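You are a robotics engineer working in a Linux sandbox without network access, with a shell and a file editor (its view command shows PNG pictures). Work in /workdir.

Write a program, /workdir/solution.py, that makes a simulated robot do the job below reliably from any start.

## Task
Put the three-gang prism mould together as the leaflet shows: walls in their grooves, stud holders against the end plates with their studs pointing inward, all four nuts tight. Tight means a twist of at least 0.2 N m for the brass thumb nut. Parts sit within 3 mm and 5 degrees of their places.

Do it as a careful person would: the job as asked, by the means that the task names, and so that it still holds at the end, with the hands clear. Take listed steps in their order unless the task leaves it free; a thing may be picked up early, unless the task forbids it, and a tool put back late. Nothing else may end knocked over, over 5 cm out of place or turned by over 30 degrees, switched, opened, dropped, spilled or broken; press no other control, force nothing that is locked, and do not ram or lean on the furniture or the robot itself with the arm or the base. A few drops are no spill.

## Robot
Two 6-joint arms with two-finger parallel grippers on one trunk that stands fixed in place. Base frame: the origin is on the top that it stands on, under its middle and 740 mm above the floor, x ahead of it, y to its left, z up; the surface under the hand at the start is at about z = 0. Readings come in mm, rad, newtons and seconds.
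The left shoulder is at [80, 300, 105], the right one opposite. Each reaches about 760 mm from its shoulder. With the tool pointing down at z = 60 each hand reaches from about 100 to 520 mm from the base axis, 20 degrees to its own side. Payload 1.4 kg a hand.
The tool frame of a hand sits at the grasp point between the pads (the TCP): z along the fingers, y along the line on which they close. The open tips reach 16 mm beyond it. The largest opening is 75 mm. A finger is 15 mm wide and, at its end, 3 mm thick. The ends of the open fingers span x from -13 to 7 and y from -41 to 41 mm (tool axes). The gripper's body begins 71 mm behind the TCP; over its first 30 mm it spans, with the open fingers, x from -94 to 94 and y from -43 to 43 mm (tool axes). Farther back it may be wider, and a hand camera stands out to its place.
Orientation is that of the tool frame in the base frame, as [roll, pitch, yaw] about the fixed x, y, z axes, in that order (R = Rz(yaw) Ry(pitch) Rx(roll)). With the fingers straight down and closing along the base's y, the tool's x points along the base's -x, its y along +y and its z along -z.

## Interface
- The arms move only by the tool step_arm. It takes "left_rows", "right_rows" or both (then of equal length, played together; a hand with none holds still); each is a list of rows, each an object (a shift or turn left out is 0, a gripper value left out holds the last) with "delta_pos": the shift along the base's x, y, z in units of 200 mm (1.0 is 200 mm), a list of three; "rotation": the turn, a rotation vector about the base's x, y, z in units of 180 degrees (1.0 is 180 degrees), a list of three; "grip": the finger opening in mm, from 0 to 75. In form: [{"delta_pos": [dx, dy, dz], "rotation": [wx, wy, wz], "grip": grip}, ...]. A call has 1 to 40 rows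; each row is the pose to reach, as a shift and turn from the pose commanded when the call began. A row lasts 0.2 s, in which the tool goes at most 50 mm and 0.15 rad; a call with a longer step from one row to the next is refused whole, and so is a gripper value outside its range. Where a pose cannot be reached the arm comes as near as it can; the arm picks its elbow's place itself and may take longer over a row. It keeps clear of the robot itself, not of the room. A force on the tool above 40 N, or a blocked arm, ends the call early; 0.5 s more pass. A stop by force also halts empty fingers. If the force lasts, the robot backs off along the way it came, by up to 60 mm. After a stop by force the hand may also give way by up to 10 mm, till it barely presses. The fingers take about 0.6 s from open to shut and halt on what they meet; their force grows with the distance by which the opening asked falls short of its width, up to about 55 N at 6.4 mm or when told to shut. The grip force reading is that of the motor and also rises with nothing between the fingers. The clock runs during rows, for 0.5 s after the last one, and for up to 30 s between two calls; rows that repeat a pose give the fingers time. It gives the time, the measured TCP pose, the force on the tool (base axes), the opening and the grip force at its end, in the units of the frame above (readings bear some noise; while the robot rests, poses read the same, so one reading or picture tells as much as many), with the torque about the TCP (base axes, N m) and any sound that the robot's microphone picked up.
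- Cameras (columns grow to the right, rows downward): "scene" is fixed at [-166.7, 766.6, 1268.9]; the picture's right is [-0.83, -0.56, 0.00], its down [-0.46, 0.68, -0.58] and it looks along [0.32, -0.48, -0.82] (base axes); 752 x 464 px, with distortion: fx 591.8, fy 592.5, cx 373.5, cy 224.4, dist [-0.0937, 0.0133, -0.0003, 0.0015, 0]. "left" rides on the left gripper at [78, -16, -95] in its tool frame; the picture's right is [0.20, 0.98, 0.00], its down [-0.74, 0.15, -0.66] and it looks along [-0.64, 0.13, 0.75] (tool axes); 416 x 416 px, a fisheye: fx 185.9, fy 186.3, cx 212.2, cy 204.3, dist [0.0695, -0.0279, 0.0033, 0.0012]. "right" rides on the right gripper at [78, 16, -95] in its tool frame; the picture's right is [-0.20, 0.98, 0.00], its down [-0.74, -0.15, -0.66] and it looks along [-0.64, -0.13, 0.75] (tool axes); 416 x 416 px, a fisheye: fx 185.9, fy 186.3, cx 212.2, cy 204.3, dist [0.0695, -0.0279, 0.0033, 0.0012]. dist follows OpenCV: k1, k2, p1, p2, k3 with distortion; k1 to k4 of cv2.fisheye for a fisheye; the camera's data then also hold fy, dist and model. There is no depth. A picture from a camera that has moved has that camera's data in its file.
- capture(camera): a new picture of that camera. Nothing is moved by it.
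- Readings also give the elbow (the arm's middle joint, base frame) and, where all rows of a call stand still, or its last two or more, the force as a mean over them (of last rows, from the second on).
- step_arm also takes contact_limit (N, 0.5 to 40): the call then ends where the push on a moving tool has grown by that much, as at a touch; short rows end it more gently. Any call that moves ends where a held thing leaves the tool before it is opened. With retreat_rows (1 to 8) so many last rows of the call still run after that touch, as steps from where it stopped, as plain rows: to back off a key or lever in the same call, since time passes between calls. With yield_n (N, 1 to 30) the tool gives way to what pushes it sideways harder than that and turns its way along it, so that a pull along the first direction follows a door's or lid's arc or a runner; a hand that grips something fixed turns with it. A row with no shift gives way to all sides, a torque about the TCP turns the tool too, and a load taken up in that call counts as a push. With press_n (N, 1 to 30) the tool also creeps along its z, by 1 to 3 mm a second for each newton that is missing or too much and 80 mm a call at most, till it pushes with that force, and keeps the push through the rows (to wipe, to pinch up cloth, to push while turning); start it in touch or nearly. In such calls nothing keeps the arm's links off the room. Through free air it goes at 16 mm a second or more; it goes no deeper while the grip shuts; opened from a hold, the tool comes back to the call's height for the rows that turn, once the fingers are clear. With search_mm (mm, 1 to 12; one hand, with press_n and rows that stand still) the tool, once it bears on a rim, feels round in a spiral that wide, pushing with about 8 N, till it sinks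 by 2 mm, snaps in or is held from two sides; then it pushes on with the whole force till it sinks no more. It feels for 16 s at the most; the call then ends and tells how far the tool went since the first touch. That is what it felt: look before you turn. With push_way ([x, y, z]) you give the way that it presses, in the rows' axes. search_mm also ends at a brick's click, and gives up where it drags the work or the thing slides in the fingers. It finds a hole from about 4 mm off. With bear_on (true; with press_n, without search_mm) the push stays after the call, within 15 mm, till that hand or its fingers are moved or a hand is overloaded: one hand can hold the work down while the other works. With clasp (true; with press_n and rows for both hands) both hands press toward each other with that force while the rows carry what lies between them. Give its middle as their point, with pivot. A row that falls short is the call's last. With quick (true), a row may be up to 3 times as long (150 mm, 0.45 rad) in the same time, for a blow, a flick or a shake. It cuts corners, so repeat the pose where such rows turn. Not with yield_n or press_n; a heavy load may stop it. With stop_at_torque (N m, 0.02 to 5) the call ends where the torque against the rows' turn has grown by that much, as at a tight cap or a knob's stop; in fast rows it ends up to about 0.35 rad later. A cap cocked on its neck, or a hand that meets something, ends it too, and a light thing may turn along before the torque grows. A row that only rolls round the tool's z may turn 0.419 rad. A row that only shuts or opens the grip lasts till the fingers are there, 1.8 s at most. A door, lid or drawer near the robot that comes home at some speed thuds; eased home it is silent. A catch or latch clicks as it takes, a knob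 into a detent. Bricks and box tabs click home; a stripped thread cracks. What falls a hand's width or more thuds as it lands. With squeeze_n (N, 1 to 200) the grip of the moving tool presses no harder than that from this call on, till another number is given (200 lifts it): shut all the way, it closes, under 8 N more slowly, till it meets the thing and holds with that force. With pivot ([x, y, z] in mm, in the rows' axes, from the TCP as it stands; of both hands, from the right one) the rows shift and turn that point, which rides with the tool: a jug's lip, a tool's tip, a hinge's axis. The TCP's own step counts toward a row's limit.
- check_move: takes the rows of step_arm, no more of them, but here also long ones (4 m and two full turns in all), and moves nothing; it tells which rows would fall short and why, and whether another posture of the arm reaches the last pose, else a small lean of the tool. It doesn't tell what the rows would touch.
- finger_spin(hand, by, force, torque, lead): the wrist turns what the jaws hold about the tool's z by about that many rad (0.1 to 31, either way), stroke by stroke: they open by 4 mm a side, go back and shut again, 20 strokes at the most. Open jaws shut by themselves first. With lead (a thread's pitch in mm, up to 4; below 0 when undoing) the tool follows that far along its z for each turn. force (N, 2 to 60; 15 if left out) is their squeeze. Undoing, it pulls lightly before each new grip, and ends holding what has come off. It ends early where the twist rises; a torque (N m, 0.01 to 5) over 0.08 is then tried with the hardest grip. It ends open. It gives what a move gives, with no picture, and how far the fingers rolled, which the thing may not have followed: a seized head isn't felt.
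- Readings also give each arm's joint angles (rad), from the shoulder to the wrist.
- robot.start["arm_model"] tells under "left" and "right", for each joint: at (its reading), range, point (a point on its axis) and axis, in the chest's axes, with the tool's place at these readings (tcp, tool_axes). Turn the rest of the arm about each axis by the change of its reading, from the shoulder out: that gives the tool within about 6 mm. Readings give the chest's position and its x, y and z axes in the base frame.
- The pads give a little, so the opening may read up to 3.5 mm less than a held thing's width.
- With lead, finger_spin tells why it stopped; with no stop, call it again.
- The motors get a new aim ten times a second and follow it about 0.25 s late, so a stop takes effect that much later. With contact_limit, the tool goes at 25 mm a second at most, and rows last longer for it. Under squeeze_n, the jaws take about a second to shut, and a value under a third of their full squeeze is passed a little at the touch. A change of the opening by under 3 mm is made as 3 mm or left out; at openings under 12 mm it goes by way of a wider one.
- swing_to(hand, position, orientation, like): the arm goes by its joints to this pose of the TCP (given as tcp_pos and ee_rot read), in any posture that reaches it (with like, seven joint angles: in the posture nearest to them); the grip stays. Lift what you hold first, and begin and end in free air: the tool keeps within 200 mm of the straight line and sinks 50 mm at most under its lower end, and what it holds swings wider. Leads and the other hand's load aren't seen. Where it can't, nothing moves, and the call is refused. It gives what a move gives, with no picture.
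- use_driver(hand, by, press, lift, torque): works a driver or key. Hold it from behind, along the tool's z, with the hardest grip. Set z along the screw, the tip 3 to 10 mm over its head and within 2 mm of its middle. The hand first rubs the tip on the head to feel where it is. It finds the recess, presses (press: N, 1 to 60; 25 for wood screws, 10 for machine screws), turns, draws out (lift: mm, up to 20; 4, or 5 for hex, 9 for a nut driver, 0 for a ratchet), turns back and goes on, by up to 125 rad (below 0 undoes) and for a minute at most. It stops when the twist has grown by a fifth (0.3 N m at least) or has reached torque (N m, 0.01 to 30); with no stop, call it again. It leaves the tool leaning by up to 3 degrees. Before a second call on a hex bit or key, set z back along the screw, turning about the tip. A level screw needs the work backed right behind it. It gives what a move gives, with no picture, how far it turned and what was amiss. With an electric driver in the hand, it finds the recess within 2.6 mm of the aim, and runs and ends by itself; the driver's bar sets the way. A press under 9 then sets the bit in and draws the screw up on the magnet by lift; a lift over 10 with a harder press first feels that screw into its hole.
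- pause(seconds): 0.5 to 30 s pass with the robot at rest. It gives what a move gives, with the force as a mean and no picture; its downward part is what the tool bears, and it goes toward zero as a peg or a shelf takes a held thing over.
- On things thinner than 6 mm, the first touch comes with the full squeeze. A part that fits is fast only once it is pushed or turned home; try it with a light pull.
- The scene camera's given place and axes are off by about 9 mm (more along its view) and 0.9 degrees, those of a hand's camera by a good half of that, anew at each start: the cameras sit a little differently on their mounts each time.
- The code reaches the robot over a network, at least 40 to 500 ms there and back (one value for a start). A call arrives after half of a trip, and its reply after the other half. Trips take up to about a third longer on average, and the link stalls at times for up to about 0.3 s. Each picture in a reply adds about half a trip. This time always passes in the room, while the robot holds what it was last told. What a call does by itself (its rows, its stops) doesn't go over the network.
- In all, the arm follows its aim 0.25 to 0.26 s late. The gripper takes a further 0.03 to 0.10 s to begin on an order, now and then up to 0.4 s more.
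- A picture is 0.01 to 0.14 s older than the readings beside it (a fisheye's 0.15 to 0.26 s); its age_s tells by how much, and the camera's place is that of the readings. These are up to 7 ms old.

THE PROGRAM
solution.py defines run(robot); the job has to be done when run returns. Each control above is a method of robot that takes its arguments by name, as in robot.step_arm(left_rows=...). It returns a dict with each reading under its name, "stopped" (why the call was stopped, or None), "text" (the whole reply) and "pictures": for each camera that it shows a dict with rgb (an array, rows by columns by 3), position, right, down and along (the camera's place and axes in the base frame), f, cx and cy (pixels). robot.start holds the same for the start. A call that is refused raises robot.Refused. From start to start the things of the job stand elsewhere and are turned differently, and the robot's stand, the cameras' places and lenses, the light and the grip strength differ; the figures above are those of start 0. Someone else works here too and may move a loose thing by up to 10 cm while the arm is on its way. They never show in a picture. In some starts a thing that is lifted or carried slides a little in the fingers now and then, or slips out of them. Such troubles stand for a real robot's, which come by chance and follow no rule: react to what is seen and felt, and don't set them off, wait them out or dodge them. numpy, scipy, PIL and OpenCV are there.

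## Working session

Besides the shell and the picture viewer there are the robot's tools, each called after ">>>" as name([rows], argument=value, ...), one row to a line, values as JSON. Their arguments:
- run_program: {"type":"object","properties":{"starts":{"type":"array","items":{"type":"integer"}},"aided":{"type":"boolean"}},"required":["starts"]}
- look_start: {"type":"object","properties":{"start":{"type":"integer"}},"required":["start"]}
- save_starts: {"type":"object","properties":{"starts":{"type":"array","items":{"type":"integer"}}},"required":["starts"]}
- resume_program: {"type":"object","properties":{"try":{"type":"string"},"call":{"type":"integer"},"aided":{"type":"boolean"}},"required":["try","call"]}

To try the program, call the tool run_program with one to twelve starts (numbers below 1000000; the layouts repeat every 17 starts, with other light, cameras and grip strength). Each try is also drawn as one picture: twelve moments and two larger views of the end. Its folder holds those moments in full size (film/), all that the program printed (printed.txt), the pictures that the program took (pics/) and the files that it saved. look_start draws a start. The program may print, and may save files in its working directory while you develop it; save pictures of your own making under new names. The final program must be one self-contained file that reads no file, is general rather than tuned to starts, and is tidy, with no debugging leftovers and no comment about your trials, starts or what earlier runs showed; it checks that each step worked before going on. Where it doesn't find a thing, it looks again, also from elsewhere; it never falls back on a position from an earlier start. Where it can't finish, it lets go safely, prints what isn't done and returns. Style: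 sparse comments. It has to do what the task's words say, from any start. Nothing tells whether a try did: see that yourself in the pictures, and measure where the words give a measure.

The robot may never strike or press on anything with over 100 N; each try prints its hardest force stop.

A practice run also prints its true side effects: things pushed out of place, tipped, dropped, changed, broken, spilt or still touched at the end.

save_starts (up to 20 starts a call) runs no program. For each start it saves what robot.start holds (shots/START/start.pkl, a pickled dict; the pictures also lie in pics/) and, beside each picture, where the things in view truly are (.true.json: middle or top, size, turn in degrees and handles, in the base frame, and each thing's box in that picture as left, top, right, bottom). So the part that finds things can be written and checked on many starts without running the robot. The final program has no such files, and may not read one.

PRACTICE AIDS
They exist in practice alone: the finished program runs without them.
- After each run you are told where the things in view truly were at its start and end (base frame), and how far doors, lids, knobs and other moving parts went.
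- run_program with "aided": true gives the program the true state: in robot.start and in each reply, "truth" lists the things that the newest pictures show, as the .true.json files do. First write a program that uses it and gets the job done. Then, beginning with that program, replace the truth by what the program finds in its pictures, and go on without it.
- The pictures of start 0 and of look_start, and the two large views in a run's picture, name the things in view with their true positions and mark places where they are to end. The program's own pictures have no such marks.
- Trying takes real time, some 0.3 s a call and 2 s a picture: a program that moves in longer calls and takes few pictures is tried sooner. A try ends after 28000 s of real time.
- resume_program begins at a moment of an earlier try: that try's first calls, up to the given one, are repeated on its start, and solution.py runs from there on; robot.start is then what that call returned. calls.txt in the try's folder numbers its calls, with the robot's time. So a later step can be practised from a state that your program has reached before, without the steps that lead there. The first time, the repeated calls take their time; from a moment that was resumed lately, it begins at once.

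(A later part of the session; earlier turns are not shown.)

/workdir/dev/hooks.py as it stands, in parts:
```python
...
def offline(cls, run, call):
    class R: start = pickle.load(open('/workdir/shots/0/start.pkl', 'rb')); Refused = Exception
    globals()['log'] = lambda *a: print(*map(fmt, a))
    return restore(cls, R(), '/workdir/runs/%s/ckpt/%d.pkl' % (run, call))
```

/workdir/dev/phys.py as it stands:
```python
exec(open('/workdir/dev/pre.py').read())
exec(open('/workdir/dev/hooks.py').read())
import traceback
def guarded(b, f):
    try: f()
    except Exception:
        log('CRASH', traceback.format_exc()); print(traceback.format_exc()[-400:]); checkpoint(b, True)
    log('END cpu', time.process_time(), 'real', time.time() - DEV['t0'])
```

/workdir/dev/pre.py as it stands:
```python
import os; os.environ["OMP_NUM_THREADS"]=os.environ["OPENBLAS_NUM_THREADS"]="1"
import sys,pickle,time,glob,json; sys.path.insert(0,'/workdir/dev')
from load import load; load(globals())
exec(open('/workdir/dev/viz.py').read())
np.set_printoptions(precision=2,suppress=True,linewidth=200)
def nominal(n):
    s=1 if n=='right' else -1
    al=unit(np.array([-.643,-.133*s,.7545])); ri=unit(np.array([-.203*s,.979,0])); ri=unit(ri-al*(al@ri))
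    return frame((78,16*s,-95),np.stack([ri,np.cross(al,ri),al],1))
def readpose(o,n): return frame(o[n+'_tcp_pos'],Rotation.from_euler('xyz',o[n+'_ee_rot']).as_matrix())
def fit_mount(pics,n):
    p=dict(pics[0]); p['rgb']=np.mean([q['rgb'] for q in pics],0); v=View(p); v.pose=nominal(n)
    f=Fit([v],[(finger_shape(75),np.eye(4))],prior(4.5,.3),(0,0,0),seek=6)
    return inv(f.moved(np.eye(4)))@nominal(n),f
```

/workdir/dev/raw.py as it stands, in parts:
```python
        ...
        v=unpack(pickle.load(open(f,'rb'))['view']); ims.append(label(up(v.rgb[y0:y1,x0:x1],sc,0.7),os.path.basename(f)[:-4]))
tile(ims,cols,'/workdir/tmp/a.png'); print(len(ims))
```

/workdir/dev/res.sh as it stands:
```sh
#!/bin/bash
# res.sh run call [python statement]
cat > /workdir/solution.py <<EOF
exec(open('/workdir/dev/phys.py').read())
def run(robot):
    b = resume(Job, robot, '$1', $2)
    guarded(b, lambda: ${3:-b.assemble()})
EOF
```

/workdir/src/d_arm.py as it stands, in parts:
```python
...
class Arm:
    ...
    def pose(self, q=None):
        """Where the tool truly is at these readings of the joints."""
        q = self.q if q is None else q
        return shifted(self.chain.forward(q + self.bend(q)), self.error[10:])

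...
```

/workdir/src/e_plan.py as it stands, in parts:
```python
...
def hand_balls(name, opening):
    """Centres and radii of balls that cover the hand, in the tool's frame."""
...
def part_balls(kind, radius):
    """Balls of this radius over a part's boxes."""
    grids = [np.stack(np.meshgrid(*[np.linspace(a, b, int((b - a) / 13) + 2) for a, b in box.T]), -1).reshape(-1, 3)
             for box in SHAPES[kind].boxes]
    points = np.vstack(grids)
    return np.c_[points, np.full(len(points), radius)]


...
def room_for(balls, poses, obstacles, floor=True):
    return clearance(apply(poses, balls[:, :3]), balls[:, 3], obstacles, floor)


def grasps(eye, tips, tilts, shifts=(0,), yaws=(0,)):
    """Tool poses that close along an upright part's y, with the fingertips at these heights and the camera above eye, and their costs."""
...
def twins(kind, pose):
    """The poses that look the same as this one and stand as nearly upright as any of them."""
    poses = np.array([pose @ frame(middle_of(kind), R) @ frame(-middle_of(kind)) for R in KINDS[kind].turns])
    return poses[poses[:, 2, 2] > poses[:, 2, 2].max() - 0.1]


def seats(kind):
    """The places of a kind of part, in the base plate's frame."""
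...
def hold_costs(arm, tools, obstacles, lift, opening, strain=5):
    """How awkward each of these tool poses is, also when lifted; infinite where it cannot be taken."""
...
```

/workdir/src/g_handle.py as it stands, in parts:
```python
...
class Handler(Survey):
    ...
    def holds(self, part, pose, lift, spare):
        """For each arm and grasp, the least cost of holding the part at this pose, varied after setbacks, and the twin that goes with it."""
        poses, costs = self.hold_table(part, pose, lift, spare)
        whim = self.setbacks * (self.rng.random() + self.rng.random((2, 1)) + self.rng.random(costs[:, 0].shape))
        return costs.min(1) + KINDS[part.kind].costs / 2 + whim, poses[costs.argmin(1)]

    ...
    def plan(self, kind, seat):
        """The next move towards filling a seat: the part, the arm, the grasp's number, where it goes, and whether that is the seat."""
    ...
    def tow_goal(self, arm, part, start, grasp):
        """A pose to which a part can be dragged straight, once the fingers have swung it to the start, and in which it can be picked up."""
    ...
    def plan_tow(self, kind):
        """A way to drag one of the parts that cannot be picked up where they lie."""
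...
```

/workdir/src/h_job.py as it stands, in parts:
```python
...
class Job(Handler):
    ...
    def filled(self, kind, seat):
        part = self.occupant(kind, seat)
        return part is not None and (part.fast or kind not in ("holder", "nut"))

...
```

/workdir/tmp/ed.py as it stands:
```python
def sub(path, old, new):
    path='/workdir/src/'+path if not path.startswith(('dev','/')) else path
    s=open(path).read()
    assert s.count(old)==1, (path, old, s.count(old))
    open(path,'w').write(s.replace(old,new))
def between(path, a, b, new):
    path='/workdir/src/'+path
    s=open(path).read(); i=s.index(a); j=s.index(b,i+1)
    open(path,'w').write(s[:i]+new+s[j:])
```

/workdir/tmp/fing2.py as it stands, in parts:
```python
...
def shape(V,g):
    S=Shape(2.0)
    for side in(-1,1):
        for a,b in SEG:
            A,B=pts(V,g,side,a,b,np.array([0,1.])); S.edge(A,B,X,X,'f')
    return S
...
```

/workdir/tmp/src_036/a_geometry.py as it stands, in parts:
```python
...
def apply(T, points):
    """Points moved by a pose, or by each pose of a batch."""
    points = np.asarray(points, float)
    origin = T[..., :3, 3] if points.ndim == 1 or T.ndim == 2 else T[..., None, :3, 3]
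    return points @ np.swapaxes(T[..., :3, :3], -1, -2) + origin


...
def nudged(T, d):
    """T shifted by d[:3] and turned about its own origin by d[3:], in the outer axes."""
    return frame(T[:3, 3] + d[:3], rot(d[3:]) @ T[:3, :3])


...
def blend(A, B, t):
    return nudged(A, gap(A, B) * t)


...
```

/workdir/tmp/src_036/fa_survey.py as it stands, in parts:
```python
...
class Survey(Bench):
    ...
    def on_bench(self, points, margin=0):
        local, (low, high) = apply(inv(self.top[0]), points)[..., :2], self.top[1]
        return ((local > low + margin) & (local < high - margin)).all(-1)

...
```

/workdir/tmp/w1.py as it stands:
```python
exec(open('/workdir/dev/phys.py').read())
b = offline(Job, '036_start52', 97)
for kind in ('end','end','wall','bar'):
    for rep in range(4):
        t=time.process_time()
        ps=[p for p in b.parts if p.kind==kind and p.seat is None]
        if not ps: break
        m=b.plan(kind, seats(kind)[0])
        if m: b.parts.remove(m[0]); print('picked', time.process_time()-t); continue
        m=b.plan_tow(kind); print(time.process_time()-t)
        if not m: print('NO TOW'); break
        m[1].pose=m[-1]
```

```bash
cd /workdir; cat > dev/topmap.py <<'EOF'
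def topmap(b, extra=(), pts=(), out='/workdir/tmp/a.png'):
    im=np.full((1150,1500,3),255,np.uint8)
    px=lambda P: np.rint(np.stack([750-P[...,1], 950-P[...,0]],-1)).astype(np.int32)
    def box(boxes,T,col):
        for bx in boxes:
            c=apply(T,np.array(list(product(*bx.T))))
            cv2.polylines(im,[cv2.convexHull(px(c))],True,col,1)
    for boxes,T in b.fixtures: box(boxes,T,(120,120,120))
    box(GUARDED,np.eye(4),(200,200,255))
    for p in b.parts: box(p.shape.boxes[:1],p.pose,(0,0,0)); cv2.putText(im,p.kind[:1],tuple(px(p.pose[:3,3]).tolist()),0,0.4,(0,0,0))
    for k,T in extra: box(SHAPES[k].boxes[:1],T,(0,0,255))
    for P in pts:
        for q in px(P).reshape(-1,2): cv2.circle(im,tuple(q.tolist()),1,(0,160,0),-1)
    lo,hi=b.top[1]; c=apply(b.top[0],[(lo[0],lo[1],0),(hi[0],lo[1],0),(hi[0],hi[1],0),(lo[0],hi[1],0)]); cv2.polylines(im,[px(c)],True,(255,0,0),1)
    cv2.imwrite(out,im)
EOF
cat > tmp/w2.py <<'EOF'
exec(open('/workdir/dev/phys.py').read()); exec(open('/workdir/dev/topmap.py').read())
b = offline(Job, '036_start52', 97)
ex=[];pts=[]
def tg(arm,part,start,grasp):
    if len(ex)<1 or part.pose[0,3]>710 and len(ex)<2:
        ex.append((part.kind,start)); pts.append(apply(start@grasp,hand_balls('left',30)[:,:3]))
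b.tow_goal=tg
b.plan_tow('end'); topmap(b,ex,pts)
EOF
python3 tmp/w2.py >/dev/null
```

```text
(no output)
```

View /workdir/tmp/a.png

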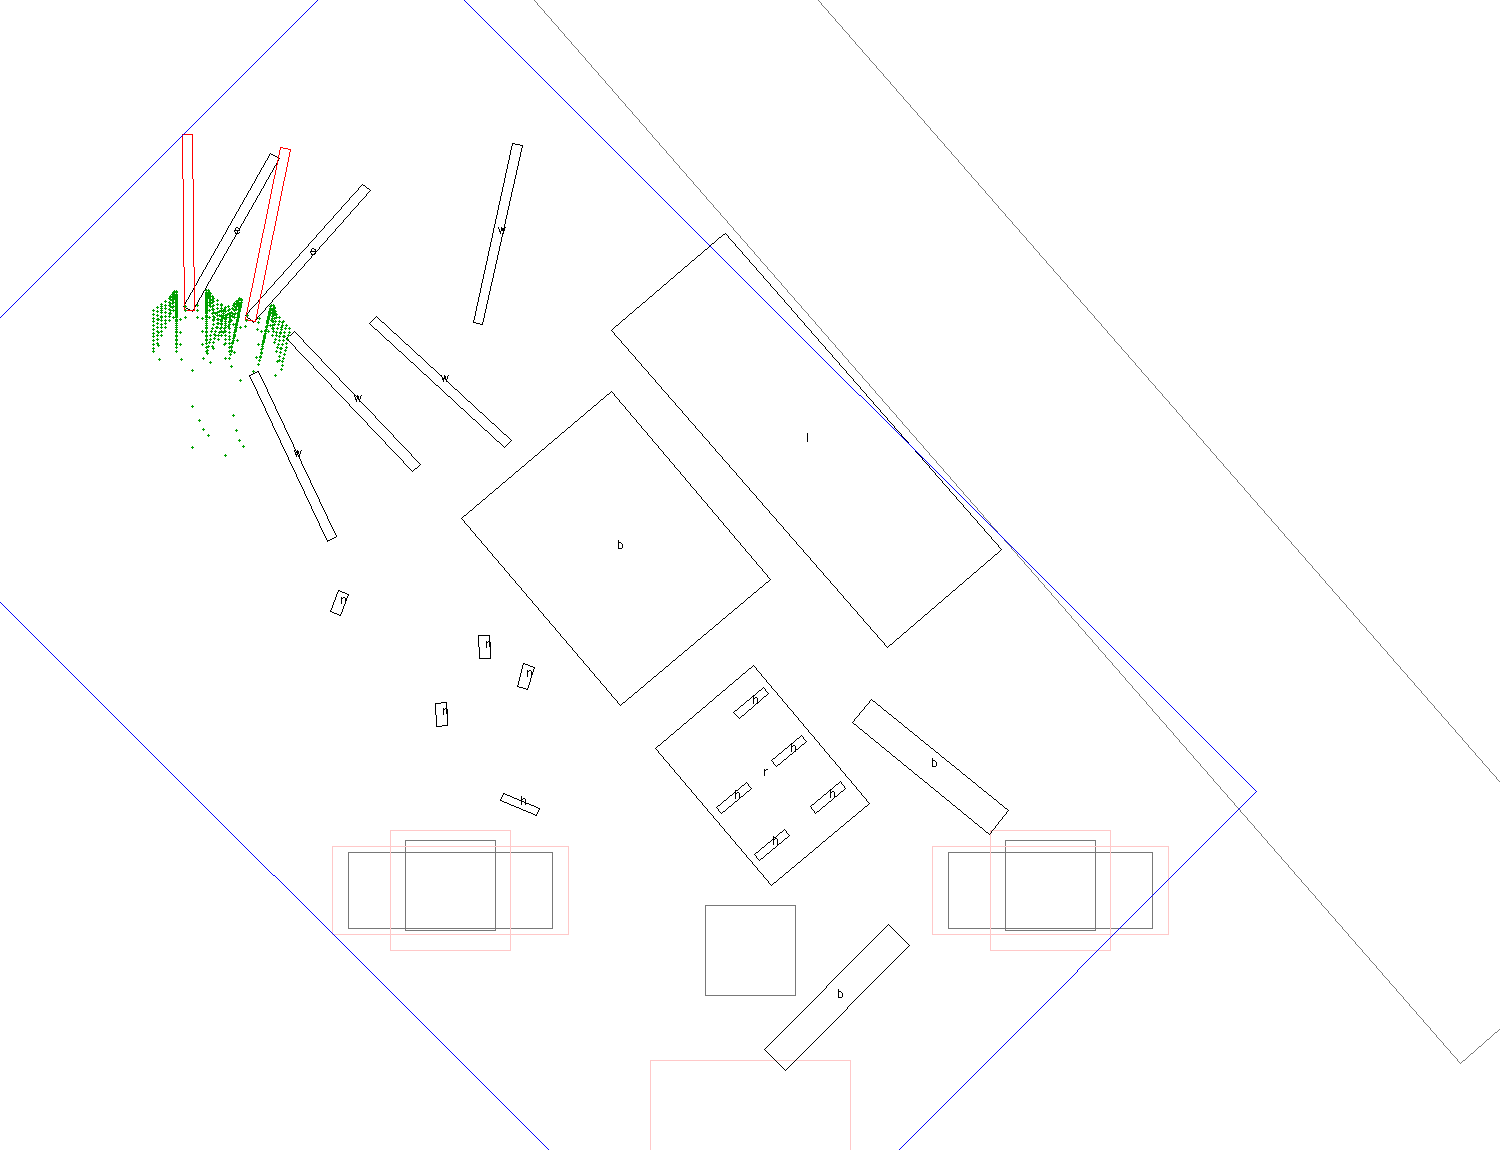

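```bash
cd /workdir; cat > tmp/e2.py <<'EOF'
exec(open('/workdir/tmp/ed.py').read())
between('g_handle.py','    def tow_goal(','    def plan_tow(','''    def tow_goal(self, arm, part, start, grasp):
        """The best pose for picking a part up to which it can be dragged straight, once the fingers have swung it to the start."""
        K, tool, obstacles = KINDS[part.kind], start @ grasp, self.obstacles(part)
        body = part_balls(part.kind, 0)
        body = body[body[:, 2] == 0] + (0, 0, 5, 0)
        room = room_for(body, np.array([blend(part.pose, start, t) for t in np.linspace(0, 1, 8)]), obstacles, False)
        need = min(room[0] - 1, 6)
        moves = np.c_[self.rng.uniform(-260, 260, (2000, 2)), np.zeros((2000, 3)), self.rng.normal(0, 0.5, 2000)]
        moves = moves[np.isfinite(hold_costs(arm, np.array([nudged(tool, move) for move in moves]), None, 35, 0)) & (room.min() > need)]
        for t in np.linspace(1, 0.05, 20):
            if not len(moves):
                return None
            tools = np.array([nudged(tool, t * move) for move in moves])
            poses, last = tools @ inv(grasp), t == 1
            free = (room_for(body, poses, obstacles, False) > (14 if last else need)) & self.on_bench(apply(poses, body[:, :3]), 20 * last).all(1)
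            free[free] = np.isfinite(hold_costs(arm, tools[free], obstacles, 35 * last, K.widths[0] + 8 + 6 * last))
            moves = moves[free]
        goals = np.array([nudged(tool, move) @ inv(grasp) for move in moves]).reshape(-1, 4, 4)
        plain = inv(start) @ twins(part.kind, start)[:, None] @ K.grasps[::3]
        costs = np.min([hold_costs(other, goals[:, None, None] @ plain, None, 45, 0) + K.costs[::3] / 2 for other in self.arms], (0, 2, 3))
        far = np.linalg.norm(moves[:, :2], axis=1) / 150 + np.abs(moves[:, 5])
        options = [(self.holds(part, goals[i], 45, 8)[0].min() + far[i], i) for i in np.argsort(costs + far)[:8] if costs[i] < np.inf]
        cost, best = min(options, default=(np.inf, 0))
        log("tow goals", len(moves), np.isfinite(costs).sum(), cost)  # dbg
        return goals[best] if cost < np.inf else None

''')
EOF
python3 tmp/e2.py; python3 tmp/w1.py
```

```text
PLAN TOW end 7.66 left [695.8  441.02   0.  ] [84.9  -0.   38.82] [-0.81  0.   -0.59] 39 None
tow goals 31 20 3.66
PLAN TOW end 8.51 left [695.8  441.02   0.  ] [84.9  -0.   38.82] [-0.81  0.   -0.59] 29 (array([470.96, 576.81]), 147.76102207694564, 138.42020004232143)
2.08902458
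PLAN end 9.20 left [470.96 576.81   0.  ] [-0.5   0.   -0.87] [290. 390.   0.] False [11.63   inf  9.2 ]
picked 0.8310608789999998
tow goals 203 75 2.86
PLAN TOW end 10.21 left [717.1  517.17   0.  ] [84.9  -0.   38.82] [-0.81  0.   -0.59] 39 (array([473.13, 500.39]), -166.94026843658153, 150.53971573202602)
3.517033539
PLAN end 3.47 left [473.13 500.39   0.  ] [-0.31  0.   -0.95] [474.24 195.74  10.  ] True [3.47]
picked 0.06576103
PLAN wall 5.55 left [494.28 457.31   0.  ] [ 0.31  0.   -0.95] [450.25  77.1   10.  ] True [ 5.55  7.99 10.94   inf]
picked 0.17848023999999985
PLAN wall 7.99 left [548.88 396.98   0.  ] [ 0.41  0.   -0.91] [450.25  77.1   10.  ] True [ 7.99 10.94   inf  8.55]
picked 1.3206910599999988
PLAN wall 10.72 left [568.68 310.01   0.  ] [ 0.5   0.   -0.87] [260. 450.   0.] False [10.94   inf 10.72]
picked 1.3256631900000002
tow goals 400 176 2.34
PLAN TOW wall 2.47 left [716.63 252.74   0.  ] [64.46 -0.   29.73] [-0.74  0.   -0.67] 9 (array([521.41, 317.15]), 172.87619652679373, 167.50204134623363)
5.910682147999999
PLAN bar 7.85 left [ 183.64 -180.13    0.  ] [ 0.41  0.   -0.91] [474.24 195.74  50.  ] True [ 7.85   inf 12.19]
picked 1.2237125100000004
tow goals 6 6 5.04
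PLAN TOW bar 7.66 right [-46.88 -86.35   0.  ] [-61.25   0.    19.87] [ 0.21  0.   -0.98] 19 (array([  20.81, -124.36]), 177.10585800516014, 135.02077868616584)
3.380977568999999
PLAN bar 15.08 right [  20.81 -124.36    0.  ] [-0.31  0.   -0.95] [ 200. -120.    0.] False [  inf 15.08]
picked 0.6534754300000003
```

```bash
cd /workdir; cat > tmp/e3.py <<'EOF'
exec(open('/workdir/tmp/ed.py').read())
between('g_handle.py','    def tow_goal(','    def plan_tow(','''    def tow_goal(self, arm, part, start, grasp):
        """The best pose for picking a part up to which it can be dragged straight, once the fingers have swung it to the start."""
        K, tool, obstacles = KINDS[part.kind], start @ grasp, self.obstacles(part)
        body = part_balls(part.kind, 0)
        body = body[body[:, 2] == 0] + (0, 0, 5, 0)
        room = room_for(body, np.array([blend(part.pose, start, t) for t in np.linspace(0, 1, 8)]), obstacles, False)
        need = min(room[0] - 1, 6)
        moves = np.c_[self.rng.uniform(-260, 260, (2500, 2)), np.zeros((2500, 3)), self.rng.normal(0, 0.5, 2500)]
        risks = np.linalg.norm(moves[:, :2], axis=1) / 150 + np.abs(moves[:, 5]) + (0 if room.min() > need else np.inf)
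        risks += hold_costs(arm, np.array([nudged(tool, move) for move in moves]), None, 35, 0, 0)
        for t in np.linspace(1, 0.05, 20):
            alive, last = np.flatnonzero(risks < np.inf), t == 1
            if not len(alive):
                return None
            tools = np.array([nudged(tool, t * move) for move in moves[alive]])
            room = room_for(body, tools @ inv(grasp), obstacles, False)
            free = (room > (14 if last else need)) & self.on_bench(apply(tools @ inv(grasp), body[:, :3]), 20 * last).all(1)
            risks[alive] += np.where(free, 2 / np.maximum(room, 1), np.inf)
            risks[alive[free]] += hold_costs(arm, tools[free], obstacles, 35 * last, K.widths[0] + 8 + 6 * last, 0)
        goals, risks = np.array([nudged(tool, move) for move in moves])[risks < np.inf] @ inv(grasp), risks[risks < np.inf]
        plain = inv(start) @ twins(part.kind, start)[:, None] @ K.grasps[::3]
        costs = np.min([hold_costs(other, goals[:, None, None] @ plain, None, 45, 0) + K.costs[::3] / 2 for other in self.arms], (0, 2, 3))
        options = [(self.holds(part, goals[i], 45, 8)[0].min() + risks[i], i) for i in np.argsort(costs + risks)[:8]]
        cost, best = min(options, default=(np.inf, 0))
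        log("tow goals", len(goals), np.isfinite(costs).sum(), cost, np.sort(risks)[:3])  # dbg
        return goals[best] if cost < np.inf else None

''')
EOF
python3 tmp/e3.py; python3 tmp/w1.py; grep -nE "PLAN|TROUBLE|CHECKP|LOST" runs/036_start50/log.txt | sed -n '28,50p';  grep -nE "PLAN|TROUBLE|CHECKP|LOST|found" runs/036_start54/log.txt | tail -32
```

```text
PLAN TOW end 7.66 left [695.8  441.02   0.  ] [84.9  -0.   38.82] [-0.81  0.   -0.59] 39 None
tow goals 32 14 21.14 [17.53 17.53 17.65]
PLAN TOW end 8.51 left [695.8  441.02   0.  ] [84.9  -0.   38.82] [-0.81  0.   -0.59] 29 (array([484.71, 573.3 ]), 155.5600794728955, 138.42020004232143)
2.3975215889999997
PLAN end 9.47 left [484.71 573.3    0.  ] [-0.41  0.   -0.91] [260. 390.   0.] False [10.85   inf  9.47]
picked 0.9387981299999999
tow goals 216 61 18.90 [16.86 16.88 16.92]
PLAN TOW end 10.21 left [717.1  517.17   0.  ] [84.9  -0.   38.82] [-0.81  0.   -0.59] 39 (array([481.32, 532.42]), -170.70308756754773, 150.53971573202602)
3.9482166290000005
PLAN end 5.22 left [481.32 532.42   0.  ] [-0.41  0.   -0.91] [474.24 195.74  10.  ] True [5.22]
picked 0.0695668490000001
PLAN wall 5.55 left [494.28 457.31   0.  ] [ 0.31  0.   -0.95] [450.25  77.1   10.  ] True [ 5.55  7.99 10.94   inf]
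picked 0.19393393000000003
PLAN wall 7.99 left [548.88 396.98   0.  ] [ 0.41  0.   -0.91] [450.25  77.1   10.  ] True [ 7.99 10.94   inf  8.55]
picked 1.4265873699999991
PLAN wall 10.72 left [568.68 310.01   0.  ] [ 0.5   0.   -0.87] [260. 450.   0.] False [10.94   inf 10.72]
picked 1.3961171700000001
tow goals 545 239 12.46 [10.38 10.41 10.47]
PLAN TOW wall 2.47 left [716.63 252.74   0.  ] [64.46 -0.   29.73] [-0.74  0.   -0.67] 9 (array([529.6 , 314.33]), 159.68149494944507, 167.50204134623363)
7.904005047
PLAN bar 7.85 left [ 183.64 -180.13    0.  ] [ 0.41  0.   -0.91] [474.24 195.74  50.  ] True [ 7.85   inf 12.19]
picked 1.1736210199999988
tow goals 16 16 inf [114.2  114.29 114.33]
PLAN TOW bar 7.66 right [-46.88 -86.35   0.  ] [-61.25   0.    19.87] [ 0.21  0.   -0.98] 19 None
tow goals 14 14 inf [114.43 114.44 114.45]
PLAN TOW bar 7.73 right [-46.88 -86.35   0.  ] [-61.85   0.    20.08] [ 0.31  0.   -0.95] 19 None
tow goals 13 13 120.64 [113.92 114.11 114.18]
PLAN TOW bar 7.87 right [-46.88 -86.35   0.  ] [-76.63   0.    19.48] [ 0.1   0.   -0.99] 19 (array([ -26.62, -140.51]), -178.60612924285167, 135.02077868616584)
7.313330927999999
PLAN bar 14.82 right [ -26.62 -140.51    0.  ] [ 0.21  0.   -0.98] [290. -60.   0.] False [  inf 14.82]
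picked 0.6679677599999998
573:[450 775s] PLAN holder 2.28 right [ 355.52 -288.32    8.  ] [ 0.21  0.   -0.98] [ 440.59 -101.52   10.  ] True [2.28 2.28 2.28]
614:[492 847s] CHECKPOINT 492
615:[492 847s] PLAN holder 1.60 right [ 348.8  -226.54    8.  ] [ 0.1   0.   -0.99] [ 390.82 -106.26   10.  ] True [1.6 1.6]
650:[531 906s] CHECKPOINT 531
651:[531 906s] PLAN holder 1.48 right [ 357.17 -348.94    8.  ] [ 0.1   0.   -0.99] [ 341.04 -111.01   10.  ] True [1.48]
685:[564 962s] CHECKPOINT 564
694:[568 967s] CHECKPOINT 568
695:[568 967s] PLAN bar 7.43 right [ 522.73 -394.32    0.  ] [ 0.41  0.   -0.91] [375.11  58.49  50.  ] True [7.71 7.43 9.92]
733:[600 1016s] CHECKPOINT 600
734:[600 1016s] PLAN bar 2.95 right [  85.79 -430.56    0.  ] [ 0.1   0.   -0.99] [ 393.14 -130.65   50.  ] True [2.95]
755:[623 1039s] LOST bar [  88.51 -430.93    0.  ]
756:[623 1039s] TROUBLE the fingers missed the clamp bar
757:[623 1039s] CHECKPOINT 623
763:[626 1043s] PLAN bar 6.87 right [  87.45 -431.39    0.  ] [ 0.1   0.   -0.99] [ 393.14 -130.65   50.  ] True [6.87]
784:[649 1063s] LOST bar [  88.   -430.92    0.  ]
785:[649 1063s] TROUBLE the fingers missed the clamp bar
786:[649 1063s] CHECKPOINT 649
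792:[652 1066s] PLAN bar 6.04 right [  88.44 -432.16    0.  ] [ 0.1   0.   -0.99] [ 393.14 -130.65   50.  ] True [6.04]
813:[675 1086s] LOST bar [  88.06 -430.98    0.  ]
814:[675 1086s] TROUBLE the fingers missed the clamp bar
815:[675 1086s] CHECKPOINT 675
821:[678 1089s] PLAN bar 6.52 right [  87.77 -431.12    0.  ] [ 0.  0. -1.] [ 393.14 -130.65   50.  ] True [6.52]
842:[701 1109s] LOST bar [  88.42 -430.86    0.  ]
642:[509 861s] CHECKPOINT 509
643:[509 861s] PLAN holder 5.39 right [ 265.9  -422.36    0.  ] [-0.1   0.   -0.99] [348.83 -13.47  10.  ] True [5.39  inf  inf  inf]
677:[546 930s] CHECKPOINT 546
742:[594 1041s] found nut [ 228. -106.    0.]
744:[594 1041s] found nut [261. -14.   0.]
746:[594 1041s] found nut [158. -58.   0.]
748:[594 1041s] found nut [ 253. -211.    0.]
750:[594 1041s] found bar [ 462. -501.    0.]
752:[594 1041s] found bar [ 202. -573.    0.]
754:[594 1041s] found holder [ 397. -272.    8.]
756:[594 1041s] found holder [ 436. -343.    4.]
758:[594 1041s] found holder [ 376. -131.   13.]
760:[594 1041s] PLAN holder 2.70 right [ 397.25 -271.8     8.  ] [ 0.21  0.   -0.98] [ 465.39 -141.12   10.  ] True [2.7 inf inf]
800:[633 1124s] CHECKPOINT 633
801:[633 1124s] PLAN holder 12.55 right [ 462.16 -327.18    4.  ] [ 0.   -0.67 -0.74] [ 200. -450.    0.] False [  inf   inf 12.55]
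819:[655 1158s] CHECKPOINT 655
820:[655 1158s] PLAN holder 1.72 right [ 204.93 -449.43    0.  ] [ 0.1   0.   -0.99] [ 415.77 -147.26   10.  ] True [1.72  inf]
855:[689 1216s] CHECKPOINT 689
921:[738 1344s] found nut [157. -56.   0.]
923:[738 1344s] found nut [ 228. -103.    0.]
925:[738 1344s] found nut [260. -15.   0.]
927:[738 1344s] found nut [ 255. -210.    0.]
929:[738 1344s] found bar [ 463. -502.    0.]
931:[738 1344s] found bar [ 200. -573.    0.]
934:[738 1344s] found holder [ 373. -134.   15.]
1005:[790 1490s] found nut [157. -57.   0.]
1007:[790 1490s] found nut [ 253. -210.    0.]
1009:[790 1490s] found nut [ 227. -105.    0.]
1011:[790 1490s] found nut [261. -15.   0.]
1013:[790 1490s] found bar [ 461. -502.    0.]
1015:[790 1490s] found bar [ 196. -574.    0.]
1019:[790 1490s] found holder [ 373. -127.   27.]
```

```bash
cd /workdir; bash dev/res.sh 036_start52 97 "[b.fill(k) for k in ('end','wall','bar')]"
```

```text
(no output)
```

>>> resume_program(try="036_start52", call=97)

```text
start 52: the program ran to its end; ended at 927 s after 389 calls; force stops 0; side effects: none; picture: runs/038_start52/film.png
truly, at the start (base frame, mm): studded base plate middle [401.0, 137.0, 34.0], turned -139.0 degrees; grooved end plate middle [713.0, 519.0, 20.0], turned 61.0 degrees; grooved end plate middle [693.0, 444.0, 20.0], turned 49.0 degrees; mould wall middle [492.0, 458.0, 20.0], turned -155.0 degrees; mould wall middle [546.0, 399.0, 20.0], turned -136.0 degrees; mould wall middle [567.0, 313.0, 20.0], turned -132.0 degrees; mould wall middle [715.0, 258.0, 20.0], turned 168.0 degrees; brass stud holder middle [137.0, 232.0, 20.0], turned 159.0 degrees; brass stud holder middle [149.0, 12.0, 28.0], turned -139.0 degrees; brass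 stud holder middle [104.0, -28.0, 28.0], turned -139.0 degrees; brass stud holder middle [253.0, 6.0, 28.0], turned 41.0 degrees; brass stud holder middle [207.0, -33.0, 28.0], turned 41.0 degrees; brass stud holder middle [162.0, -72.0, 28.0], turned 41.0 degrees; blue clamp bar middle [189.0, -180.0, 5.0], turned 141.0 degrees; blue clamp bar middle [-41.0, -87.0, 5.0], turned 45.0 degrees; brass thumb nut middle [345.0, 411.0, 8.0], turned 59.0 degrees
truly, at the end (base frame, mm): studded base plate middle [401.0, 137.0, 34.0], turned -139.0 degrees; grooved end plate middle [329.0, 74.0, 30.0], turned -139.0 degrees; grooved end plate middle [473.0, 199.0, 30.0], turned 41.0 degrees; mould wall middle [451.0, 80.0, 30.0], turned -139.0 degrees; mould wall middle [418.0, 118.0, 30.0], turned -139.0 degrees; mould wall middle [385.0, 156.0, 30.0], turned -139.0 degrees; mould wall middle [352.0, 193.0, 30.0], turned -139.0 degrees; brass stud holder middle [137.0, 232.0, 20.0], turned 159.0 degrees; brass stud holder middle [149.0, 12.0, 28.0], turned -139.0 degrees; brass stud holder middle [104.0, -28.0, 28.0], turned -139.0 degrees; brass stud holder middle [253.0, 6.0, 28.0], turned 41.0 degrees; brass stud holder middle [207.0, -33.0, 28.0], turned 41.0 degrees; brass stud holder middle [162.0, -72.0, 28.0], turned 41.0 degrees; blue clamp bar middle [473.0, 199.0, 55.0], turned -139.0 degrees; blue clamp bar middle [329.0, 76.0, 55.0], turned -139.0 degrees; brass thumb nut middle [345.0, 411.0, 8.0], turned 59.0 degrees
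```

```bash
cd /workdir; grep -E "PLAN|TROUBLE|RESULT|STOPPED|LOST|MOVED|cpu|TOWED|closed|tow goals|TEXT" runs/038_start52/log.txt | cut -c1-220 | head -80; sed -n 1,32p runs/038_start52/log.txt | cut -c1-200
```

```text
[97 0s] PLAN TOW end 7.66 left [695.8  441.02   0.  ] [84.9  -0.   38.82] [-0.81  0.   -0.59] 39 None
[97 0s] tow goals 32 14 21.14 [17.53 17.53 17.65]
[97 0s] PLAN TOW end 8.51 left [695.8  441.02   0.  ] [84.9  -0.   38.82] [-0.81  0.   -0.59] 29 (array([484.71, 573.3 ]), 155.5600794728955, 138.42020004232143)
[112 247s] closed 13.80 57.90
[115 256s] TOWED [ 0.53  1.39 -0.48  0.66  0.17 -0.  ] [ 1.2 -1.2 -0.4] 13.80
[117 260s] PLAN end 9.47 left [484.71 573.3    0.  ] [-0.41  0.   -0.91] [260. 390.   0.] False [10.85   inf  9.47]
[129 280s] closed 13.80 57.70
[141 302s] PLAN end 3.45 left [262.56 395.5    0.  ] [-0.21  0.   -0.98] [474.24 195.74  10.  ] True [3.45  inf]
[151 319s] closed 13.80 57.10
[162 342s] RESULT end 0 0 [ 0.16 -0.44  0.18] [-0.53 -0.42 -0.25]
[165 346s] tow goals 230 76 18.96 [16.85 16.88 16.95]
[165 346s] PLAN TOW end 10.21 left [717.1  517.17   0.  ] [84.9  -0.   38.82] [-0.81  0.   -0.59] 39 (array([467.88, 516.18]), -169.16473860928886, 150.53971573202602)
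[181 372s] closed 13.80 58.00
[184 382s] TOWED [-0.45  0.57 -1.3  -0.13  0.22  0.21] [ 1.  -0.4  3.3] 13.80
[186 385s] PLAN end 6.84 left [467.88 516.18   0.  ] [-0.31  0.   -0.95] [290. 390.   0.] False [ inf 6.84]
[200 403s] closed 13.80 58.20
[212 426s] PLAN end 1.49 left [288.69 388.91   0.  ] [ 0.1   0.   -0.99] [329.29  72.9   10.  ] True [1.49]
[224 445s] closed 13.80 58.50
[236 469s] RESULT end 0 0 [-0.5  -0.95  0.42] [-0.38  0.78 -0.31]
[239 473s] PLAN wall 5.55 left [494.28 457.31   0.  ] [ 0.31  0.   -0.95] [450.25  77.1   10.  ] True [ 5.55  7.99 10.94   inf]
[251 490s] closed 9.80 58.40
[264 517s] RESULT wall 0 0 [-0.5  -0.75  1.24] [-0.92  0.18  0.03]
[267 521s] PLAN wall 7.01 left [547.4  398.79   0.  ] [ 0.41  0.   -0.91] [417.93 115.25  10.  ] True [ 7.01 10.12   inf]
[283 544s] closed 9.80 57.70
[296 570s] RESULT wall 0 0 [-0.41 -0.45 -0.13] [-0.47  0.24  0.2 ]
[299 574s] PLAN wall 9.96 left [568.68 310.01   0.  ] [ 0.41  0.   -0.91] [385.6  153.39  10.  ] True [ 9.96   inf 10.09]
[311 592s] closed 9.80 57.90
[324 617s] RESULT wall 0 0 [ 0.68 -0.36 -0.16] [-0.84  0.36  0.08]
[327 621s] tow goals 477 212 12.29 [10.43 10.47 10.48]
[327 621s] PLAN TOW wall 2.47 left [717.86 254.03   0.  ] [64.46 -0.   29.73] [-0.74  0.   -0.67] 9 (array([549.31, 322.8 ]), 169.8106336612617, 167.3959090814413)
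[343 653s] closed 9.80 58.40
[346 661s] TOWED [-0.89  0.64 -1.92  0.23  0.2   0.35] [-0.1 -0.8  6. ] 9.80
[348 664s] PLAN wall 5.31 left [549.31 322.8    0.  ] [ 0.41  0.   -0.91] [353.28 191.54  10.  ] True [5.31]
[358 677s] closed 9.80 58.50
[371 703s] RESULT wall 0 0 [-0.54  0.26  0.28] [-0.3   0.4   0.08]
[374 708s] PLAN bar 8.03 left [ 183.64 -180.13    0.  ] [ 0.41  0.   -0.91] [474.24 195.74  50.  ] True [ 8.03   inf 12.37]
[387 729s] closed 29.50 57.90
[403 766s] RESULT bar 0 0 [ 0.43 -0.07  0.54] [ 0.13 -0.13  0.04]
[406 770s] tow goals 12 12 118.87 [114.14 114.14 114.38]
[406 770s] PLAN TOW bar 7.66 right [-46.88 -86.35   0.  ] [-61.25   0.    19.87] [ 0.21  0.   -0.98] 19 (array([  32.3 , -123.71]), 173.50062512795364, 135.02077868616584)
[413 793s] tow goals 16 16 121.22 [114.22 114.24 114.29]
[413 793s] PLAN TOW bar 7.91 right [-47.48 -76.35   0.  ] [-77.25   0.    19.87] [ 0.21  0.   -0.98] 19 (array([ -49.12, -108.81]), 164.9395066744332, 134.60843911551228)
[427 813s] closed 29.60 57.10
[430 820s] TOWED [ 3.17 -0.27 -4.05 -0.04 -0.82 -0.29] [-5.6 -1.9 11. ] 29.60
[432 823s] PLAN bar 14.65 right [ -49.12 -108.81    0.  ] [ 0.41  0.   -0.91] [290. -60.   0.] False [14.97 14.65]
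[441 834s] closed 29.60 58.20
[443 836s] TROUBLE there is no free way for the right hand
[457 872s] PLAN bar 5.84 right [ 227.73 -240.14    0.  ] [-0.21  0.   -0.98] [329.29  72.9   50.  ] True [5.84]
[465 882s] closed 29.60 58.30
[479 911s] RESULT bar 0 0 [-0.62 -1.02  3.47] [ 0.9  -1.31  0.66]
[483 923s] RESULT bar 0 1 [-0.26  0.32  3.88] [ 0.27 -0.58  0.05]
[486 926s] END cpu 62.89 real 1114.95
[97 0s] PLAN TOW end 7.66 left [695.8  441.02   0.  ] [84.9  -0.   38.82] [-0.81  0.   -0.59] 39 None
[97 0s] tow goals 32 14 21.14 [17.53 17.53 17.65]
[97 0s] PLAN TOW end 8.51 left [695.8  441.02   0.  ] [84.9  -0.   38.82] [-0.81  0.   -0.59] 29 (array([484.71, 573.3 ]), 155.5600794728955, 138.42020004232143)
[98 229s] route left 4 8.45 1
[101 234s] review end True 0.05 [0.8, 0.72] 170.76 [-0.01 -1.21 -3.32]
[101 234s] sight end [ 0.11 -0.09 -3.31] [ 0.79  0.32 -0.04] 0.94 171.11
[102 236s]   reach [ 0.58  0.45 -1.97  0.06  0.34  0.04]
[103 236s] sight end [ 0.31 -0.16 -0.27] [ 0.06  0.04 -0.09] 0.89 143.82
[106 241s]   reach [-0.16  0.68  3.35  0.17 -0.29 -0.08]
[107 241s] sight end [ 0.3  -0.13  0.77] [0.01 0.06 0.12] 0.89 99.02
[107 241s] before closing [0.05 0.41 4.21]
[110 245s]   reach [-1.    0.35 -0.23 -0.23  0.2  -0.04]
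[111 245s] sight end [-0.41 -0.39 -0.15] [-0.03  0.05 -0.27] 0.93 107.36
[111 245s] before closing [-1.12  0.27 -0.36]
[112 247s] closed 13.80 57.90
[115 256s]   reach [ 0.53  1.39 -0.48  0.66  0.17 -0.  ]
[115 256s] TOWED [ 0.53  1.39 -0.48  0.66  0.17 -0.  ] [ 1.2 -1.2 -0.4] 13.80
[117 260s]   reach [ 0.75  1.58  4.61  0.39 -0.44 -0.01]
[117 260s] CHECKPOINT 117
[117 260s] PLAN end 9.47 left [484.71 573.3    0.  ] [-0.41  0.   -0.91] [260. 390.   0.] False [10.85   inf  9.47]
[118 262s] route left 4 1.50 1
[122 270s] review wall False 0.94 [0.82] 119.93 [-0.38 -1.18 -0.76]
[122 270s] review end True 1.00 [0.82, 0.5] 133.63 [ 2.09 -6.52 -0.75]
[122 270s] sight end [-0.01  0.   -0.71] [0.07 0.25 0.01] 0.97 133.38
[123 273s]   reach [ 0.38  0.45  2.33  0.11 -0.12 -0.15]
[124 273s] sight end [ 0.08 -0.1   0.1 ] [ 0.07  0.11 -0.05] 0.98 157.59
[127 278s]   reach [-0.06  0.94  1.04  0.22 -0.06 -0.01]
[128 278s] sight end [-0.14  0.19 -0.2 ] [ 0.   -0.06 -0.17] 0.95 130.34
[128 278s] before closing [-0.2   1.14  0.84]
[129 280s] closed 13.80 57.70
[130 283s]   reach [ 0.88  1.44  3.2   0.4  -0.25 -0.07]
[131 283s] held [ 0.14  0.07 -1.21 -0.02  0.19  0.03] 0.83 91.94 at [-9.86 -0.   26.5 ]
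```

View /workdir/runs/038_start52/film.png

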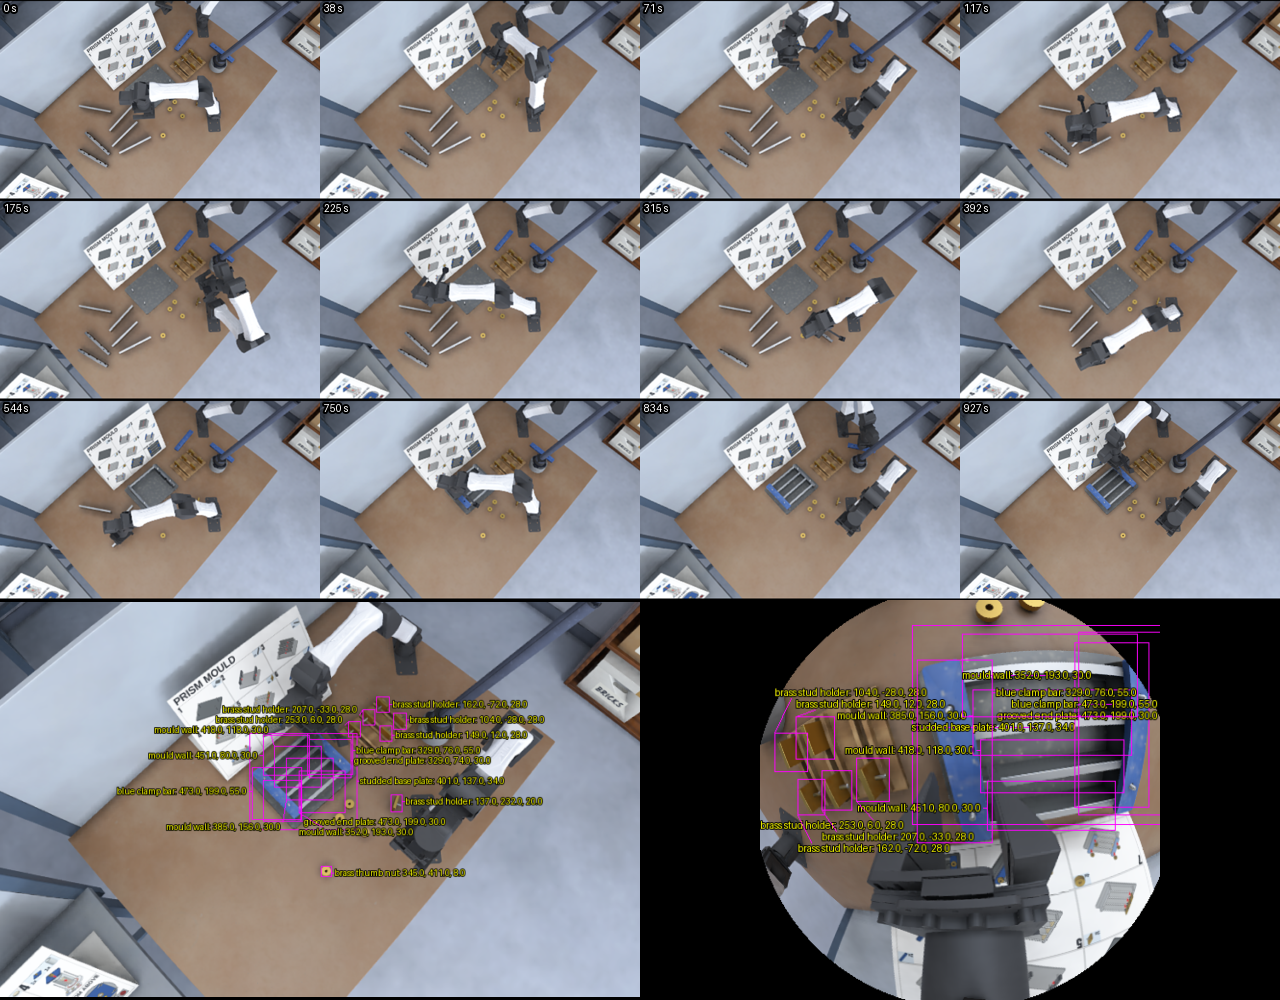

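```bash
cd /workdir; cat > tmp/w3.py <<'EOF'
exec(open('/workdir/dev/phys.py').read())
b = offline(Job, '036_start50', 600)
m=b.plan('bar', seats('bar')[1]); print(m and m[2:]); print(b.plan_tow('bar'))
b = offline(Job, '036_start54', 689)
for p in b.parts:
    if p.kind=='holder' and p.seat is None: print(inv(b.base.pose)@p.pose)
print([b.filled('holder',s) for s in seats('holder')])
s=[s for s in seats('holder') if not b.filled('holder',s)][0]
m=b.plan('holder', s@LOOSE_HOLDER); print(m and m[2:])
EOF
python3 tmp/w3.py
```

```text
None
tow goals 342 342 32.16 [30.68 30.74 30.74]
PLAN TOW bar 2.13 right [  85.79 -430.56    0.  ] [-40.    0.   18.9] [ 0.  0. -1.] 9 (array([ 114.03, -507.76]), -171.41720700421607, -170.4095009264878)
(<__main__.Arm object at 0x7f3ae933a710>, <__main__.Part object at 0x7f3ae938a150>, array([[  -0.99,   -0.17,   -0.  ,  125.23],
       [  -0.17,    0.99,    0.  , -423.89],
       [   0.  ,    0.  ,   -1.  ,   18.9 ],
       [   0.  ,    0.  ,    0.  ,    1.  ]]), 9, array([[  1. ,  -0. ,   0. , -40. ],
       [ -0. ,  -1. ,   0. ,   0. ],
       [  0. ,   0. ,  -1. ,  18.9],
       [  0. ,   0. ,   0. ,   1. ]]), array([[  -0.99,    0.15,    0.  ,  114.03],
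       [  -0.15,   -0.99,   -0.  , -507.76],
       [   0.  ,   -0.  ,    1.  ,    0.  ],
       [   0.  ,    0.  ,    0.  ,    1.  ]]))
[[  1.    -0.04  -0.04 -49.29]
 [  0.05   0.67   0.74  37.83]
 [  0.    -0.74   0.67  12.97]
 [  0.     0.     0.     1.  ]]
[True, True, True, True, True, False]
PLAN holder 10.36 right [ 375.62 -130.85   12.97] [ 0.    0.59 -0.81] [ 260. -420.    0.] False [  inf 10.36]
(74, array([[   0.5 ,    0.87,    0.  ,  260.  ],
       [  -0.87,    0.5 ,    0.  , -420.  ],
       [   0.  ,    0.  ,    1.  ,    0.  ],
       [   0.  ,    0.  ,    0.  ,    1.  ]]), False)
```

```bash
cd /workdir; bash dev/res.sh 036_start50 600 "b.fill('bar')"
```

```text
(no output)
```

>>> resume_program(try="036_start50", call=600)

```text
start 50: the program ran to its end; ended at 1080 s after 40 calls; force stops 0; side effects: none; picture: runs/039_start50/film.png
truly, at the start (base frame, mm): studded base plate middle [379.0, -35.0, 34.0], turned -85.0 degrees; grooved end plate middle [150.0, 479.0, 20.0], turned -137.0 degrees; grooved end plate middle [343.0, 395.0, 20.0], turned 109.0 degrees; mould wall middle [206.0, 256.0, 20.0], turned -85.0 degrees; mould wall middle [302.0, 229.0, 20.0], turned -77.0 degrees; mould wall middle [358.0, 240.0, 20.0], turned -89.0 degrees; mould wall middle [492.0, 314.0, 20.0], turned -16.0 degrees; brass stud holder middle [268.0, -239.0, 28.0], turned -86.0 degrees; brass stud holder middle [272.0, -299.0, 28.0], turned -86.0 degrees; brass stud holder middle [277.0, -358.0, 28.0], turned -86.0 degrees; brass stud holder middle [339.0, -219.0, 28.0], turned 94.0 degrees; brass stud holder middle [343.0, -279.0, 28.0], turned 94.0 degrees; brass stud holder middle [347.0, -338.0, 28.0], turned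 94.0 degrees; blue clamp bar middle [516.0, -392.0, 5.0], turned 122.0 degrees; blue clamp bar middle [82.0, -424.0, 5.0], turned 100.0 degrees; brass thumb nut middle [64.0, 105.0, 8.0], turned 67.0 degrees
truly, at the end (base frame, mm): studded base plate middle [379.0, -35.0, 34.0], turned -85.0 degrees; grooved end plate middle [387.0, -129.0, 30.0], turned -85.0 degrees; grooved end plate middle [371.0, 59.0, 30.0], turned 95.0 degrees; mould wall middle [304.0, -41.0, 30.0], turned -85.0 degrees; mould wall middle [454.0, -28.0, 30.0], turned -85.0 degrees; mould wall middle [354.0, -37.0, 30.0], turned -85.0 degrees; mould wall middle [404.0, -33.0, 30.0], turned -85.0 degrees; brass stud holder middle [422.0, 46.0, 30.0], turned -85.0 degrees; brass stud holder middle [372.0, 41.0, 30.0], turned -85.0 degrees; brass stud holder middle [322.0, 36.0, 30.0], turned -85.0 degrees; brass stud holder middle [385.0, -111.0, 30.0], turned 95.0 degrees; brass stud holder middle [336.0, -115.0, 30.0], turned 95.0 degrees; blue clamp bar middle [371.0, 60.0, 55.0], turned 96.0 degrees; blue clamp bar middle [388.0, -130.0, 55.0], turned 95.0 degrees; brass thumb nut middle [64.0, 105.0, 8.0], turned 67.0 degrees; brass thumb nut middle [194.0, 74.0, 8.0], turned -127.0 degrees
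```

```bash
cd /workdir; bash dev/res.sh 036_start54 689 "(b.fill('holder'), b.check_holders())"
```

```text
(no output)
```

>>> resume_program(try="036_start54", call=689)

```text
start 54: the program ran to its end; ended at 2144 s after 346 calls; force stops 0; side effects: none; picture: runs/040_start54/film.png
truly, at the start (base frame, mm): studded base plate middle [385.0, -78.0, 34.0], turned -84.0 degrees; grooved end plate middle [397.0, 420.0, 20.0], turned 52.0 degrees; grooved end plate middle [231.0, 317.0, 20.0], turned 84.0 degrees; mould wall middle [217.0, 189.0, 20.0], turned -82.0 degrees; mould wall middle [288.0, 167.0, 20.0], turned -108.0 degrees; mould wall middle [361.0, 164.0, 20.0], turned -85.0 degrees; mould wall middle [531.0, 253.0, 20.0], turned -120.0 degrees; brass stud holder middle [304.0, -280.0, 28.0], turned -88.0 degrees; brass stud holder middle [306.0, -340.0, 28.0], turned -88.0 degrees; brass stud holder middle [307.0, -400.0, 28.0], turned -88.0 degrees; brass stud holder middle [376.0, -263.0, 28.0], turned 92.0 degrees; brass stud holder middle [377.0, -323.0, 28.0], turned 92.0 degrees; brass stud holder middle [435.0, -348.0, 12.0], turned 160.0 degrees; blue clamp bar middle [443.0, -501.0, 5.0], turned -92.0 degrees; blue clamp bar middle [182.0, -573.0, 5.0], turned 7.0 degrees; brass thumb nut middle [137.0, -57.0, 8.0], turned -148.0 degrees
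truly, at the end (base frame, mm): studded base plate middle [385.0, -78.0, 34.0], turned -84.0 degrees; grooved end plate middle [376.0, 15.0, 30.0], turned 96.0 degrees; grooved end plate middle [396.0, -173.0, 30.0], turned -84.0 degrees; mould wall middle [411.0, -76.0, 30.0], turned -84.0 degrees; mould wall middle [461.0, -71.0, 30.0], turned -84.0 degrees; mould wall middle [361.0, -82.0, 30.0], turned -84.0 degrees; mould wall middle [311.0, -87.0, 30.0], turned 96.0 degrees; brass stud holder middle [428.0, 2.0, 30.0], turned -84.0 degrees; brass stud holder middle [377.0, -3.0, 30.0], turned -84.0 degrees; brass stud holder middle [335.0, -135.0, 20.0], turned -170.0 degrees; brass stud holder middle [444.0, -149.0, 30.0], turned 97.0 degrees; brass stud holder middle [328.0, -9.0, 30.0], turned -84.0 degrees; brass stud holder middle [393.0, -155.0, 30.0], turned 96.0 degrees; blue clamp bar middle [443.0, -501.0, 5.0], turned -92.0 degrees; blue clamp bar middle [182.0, -573.0, 5.0], turned 7.0 degrees; brass thumb nut middle [137.0, -57.0, 8.0], turned -148.0 degrees
ob.py", line 355, in <lambda>
    self.persist(lambda: self.advance(kind, seat), lambda: self.filled(kind, seat), 12)
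                         ~~~~~~~~~~~~^^^^^^^^^^^^
  File "/workdir/src/h_job.py", line 276, in advance
    raise Stuck("there is no %s in sight that can be brought to its place" % KINDS[kind].name)
<run_path>.Stuck: there is no stud holder in sight that can be brought to its place
```

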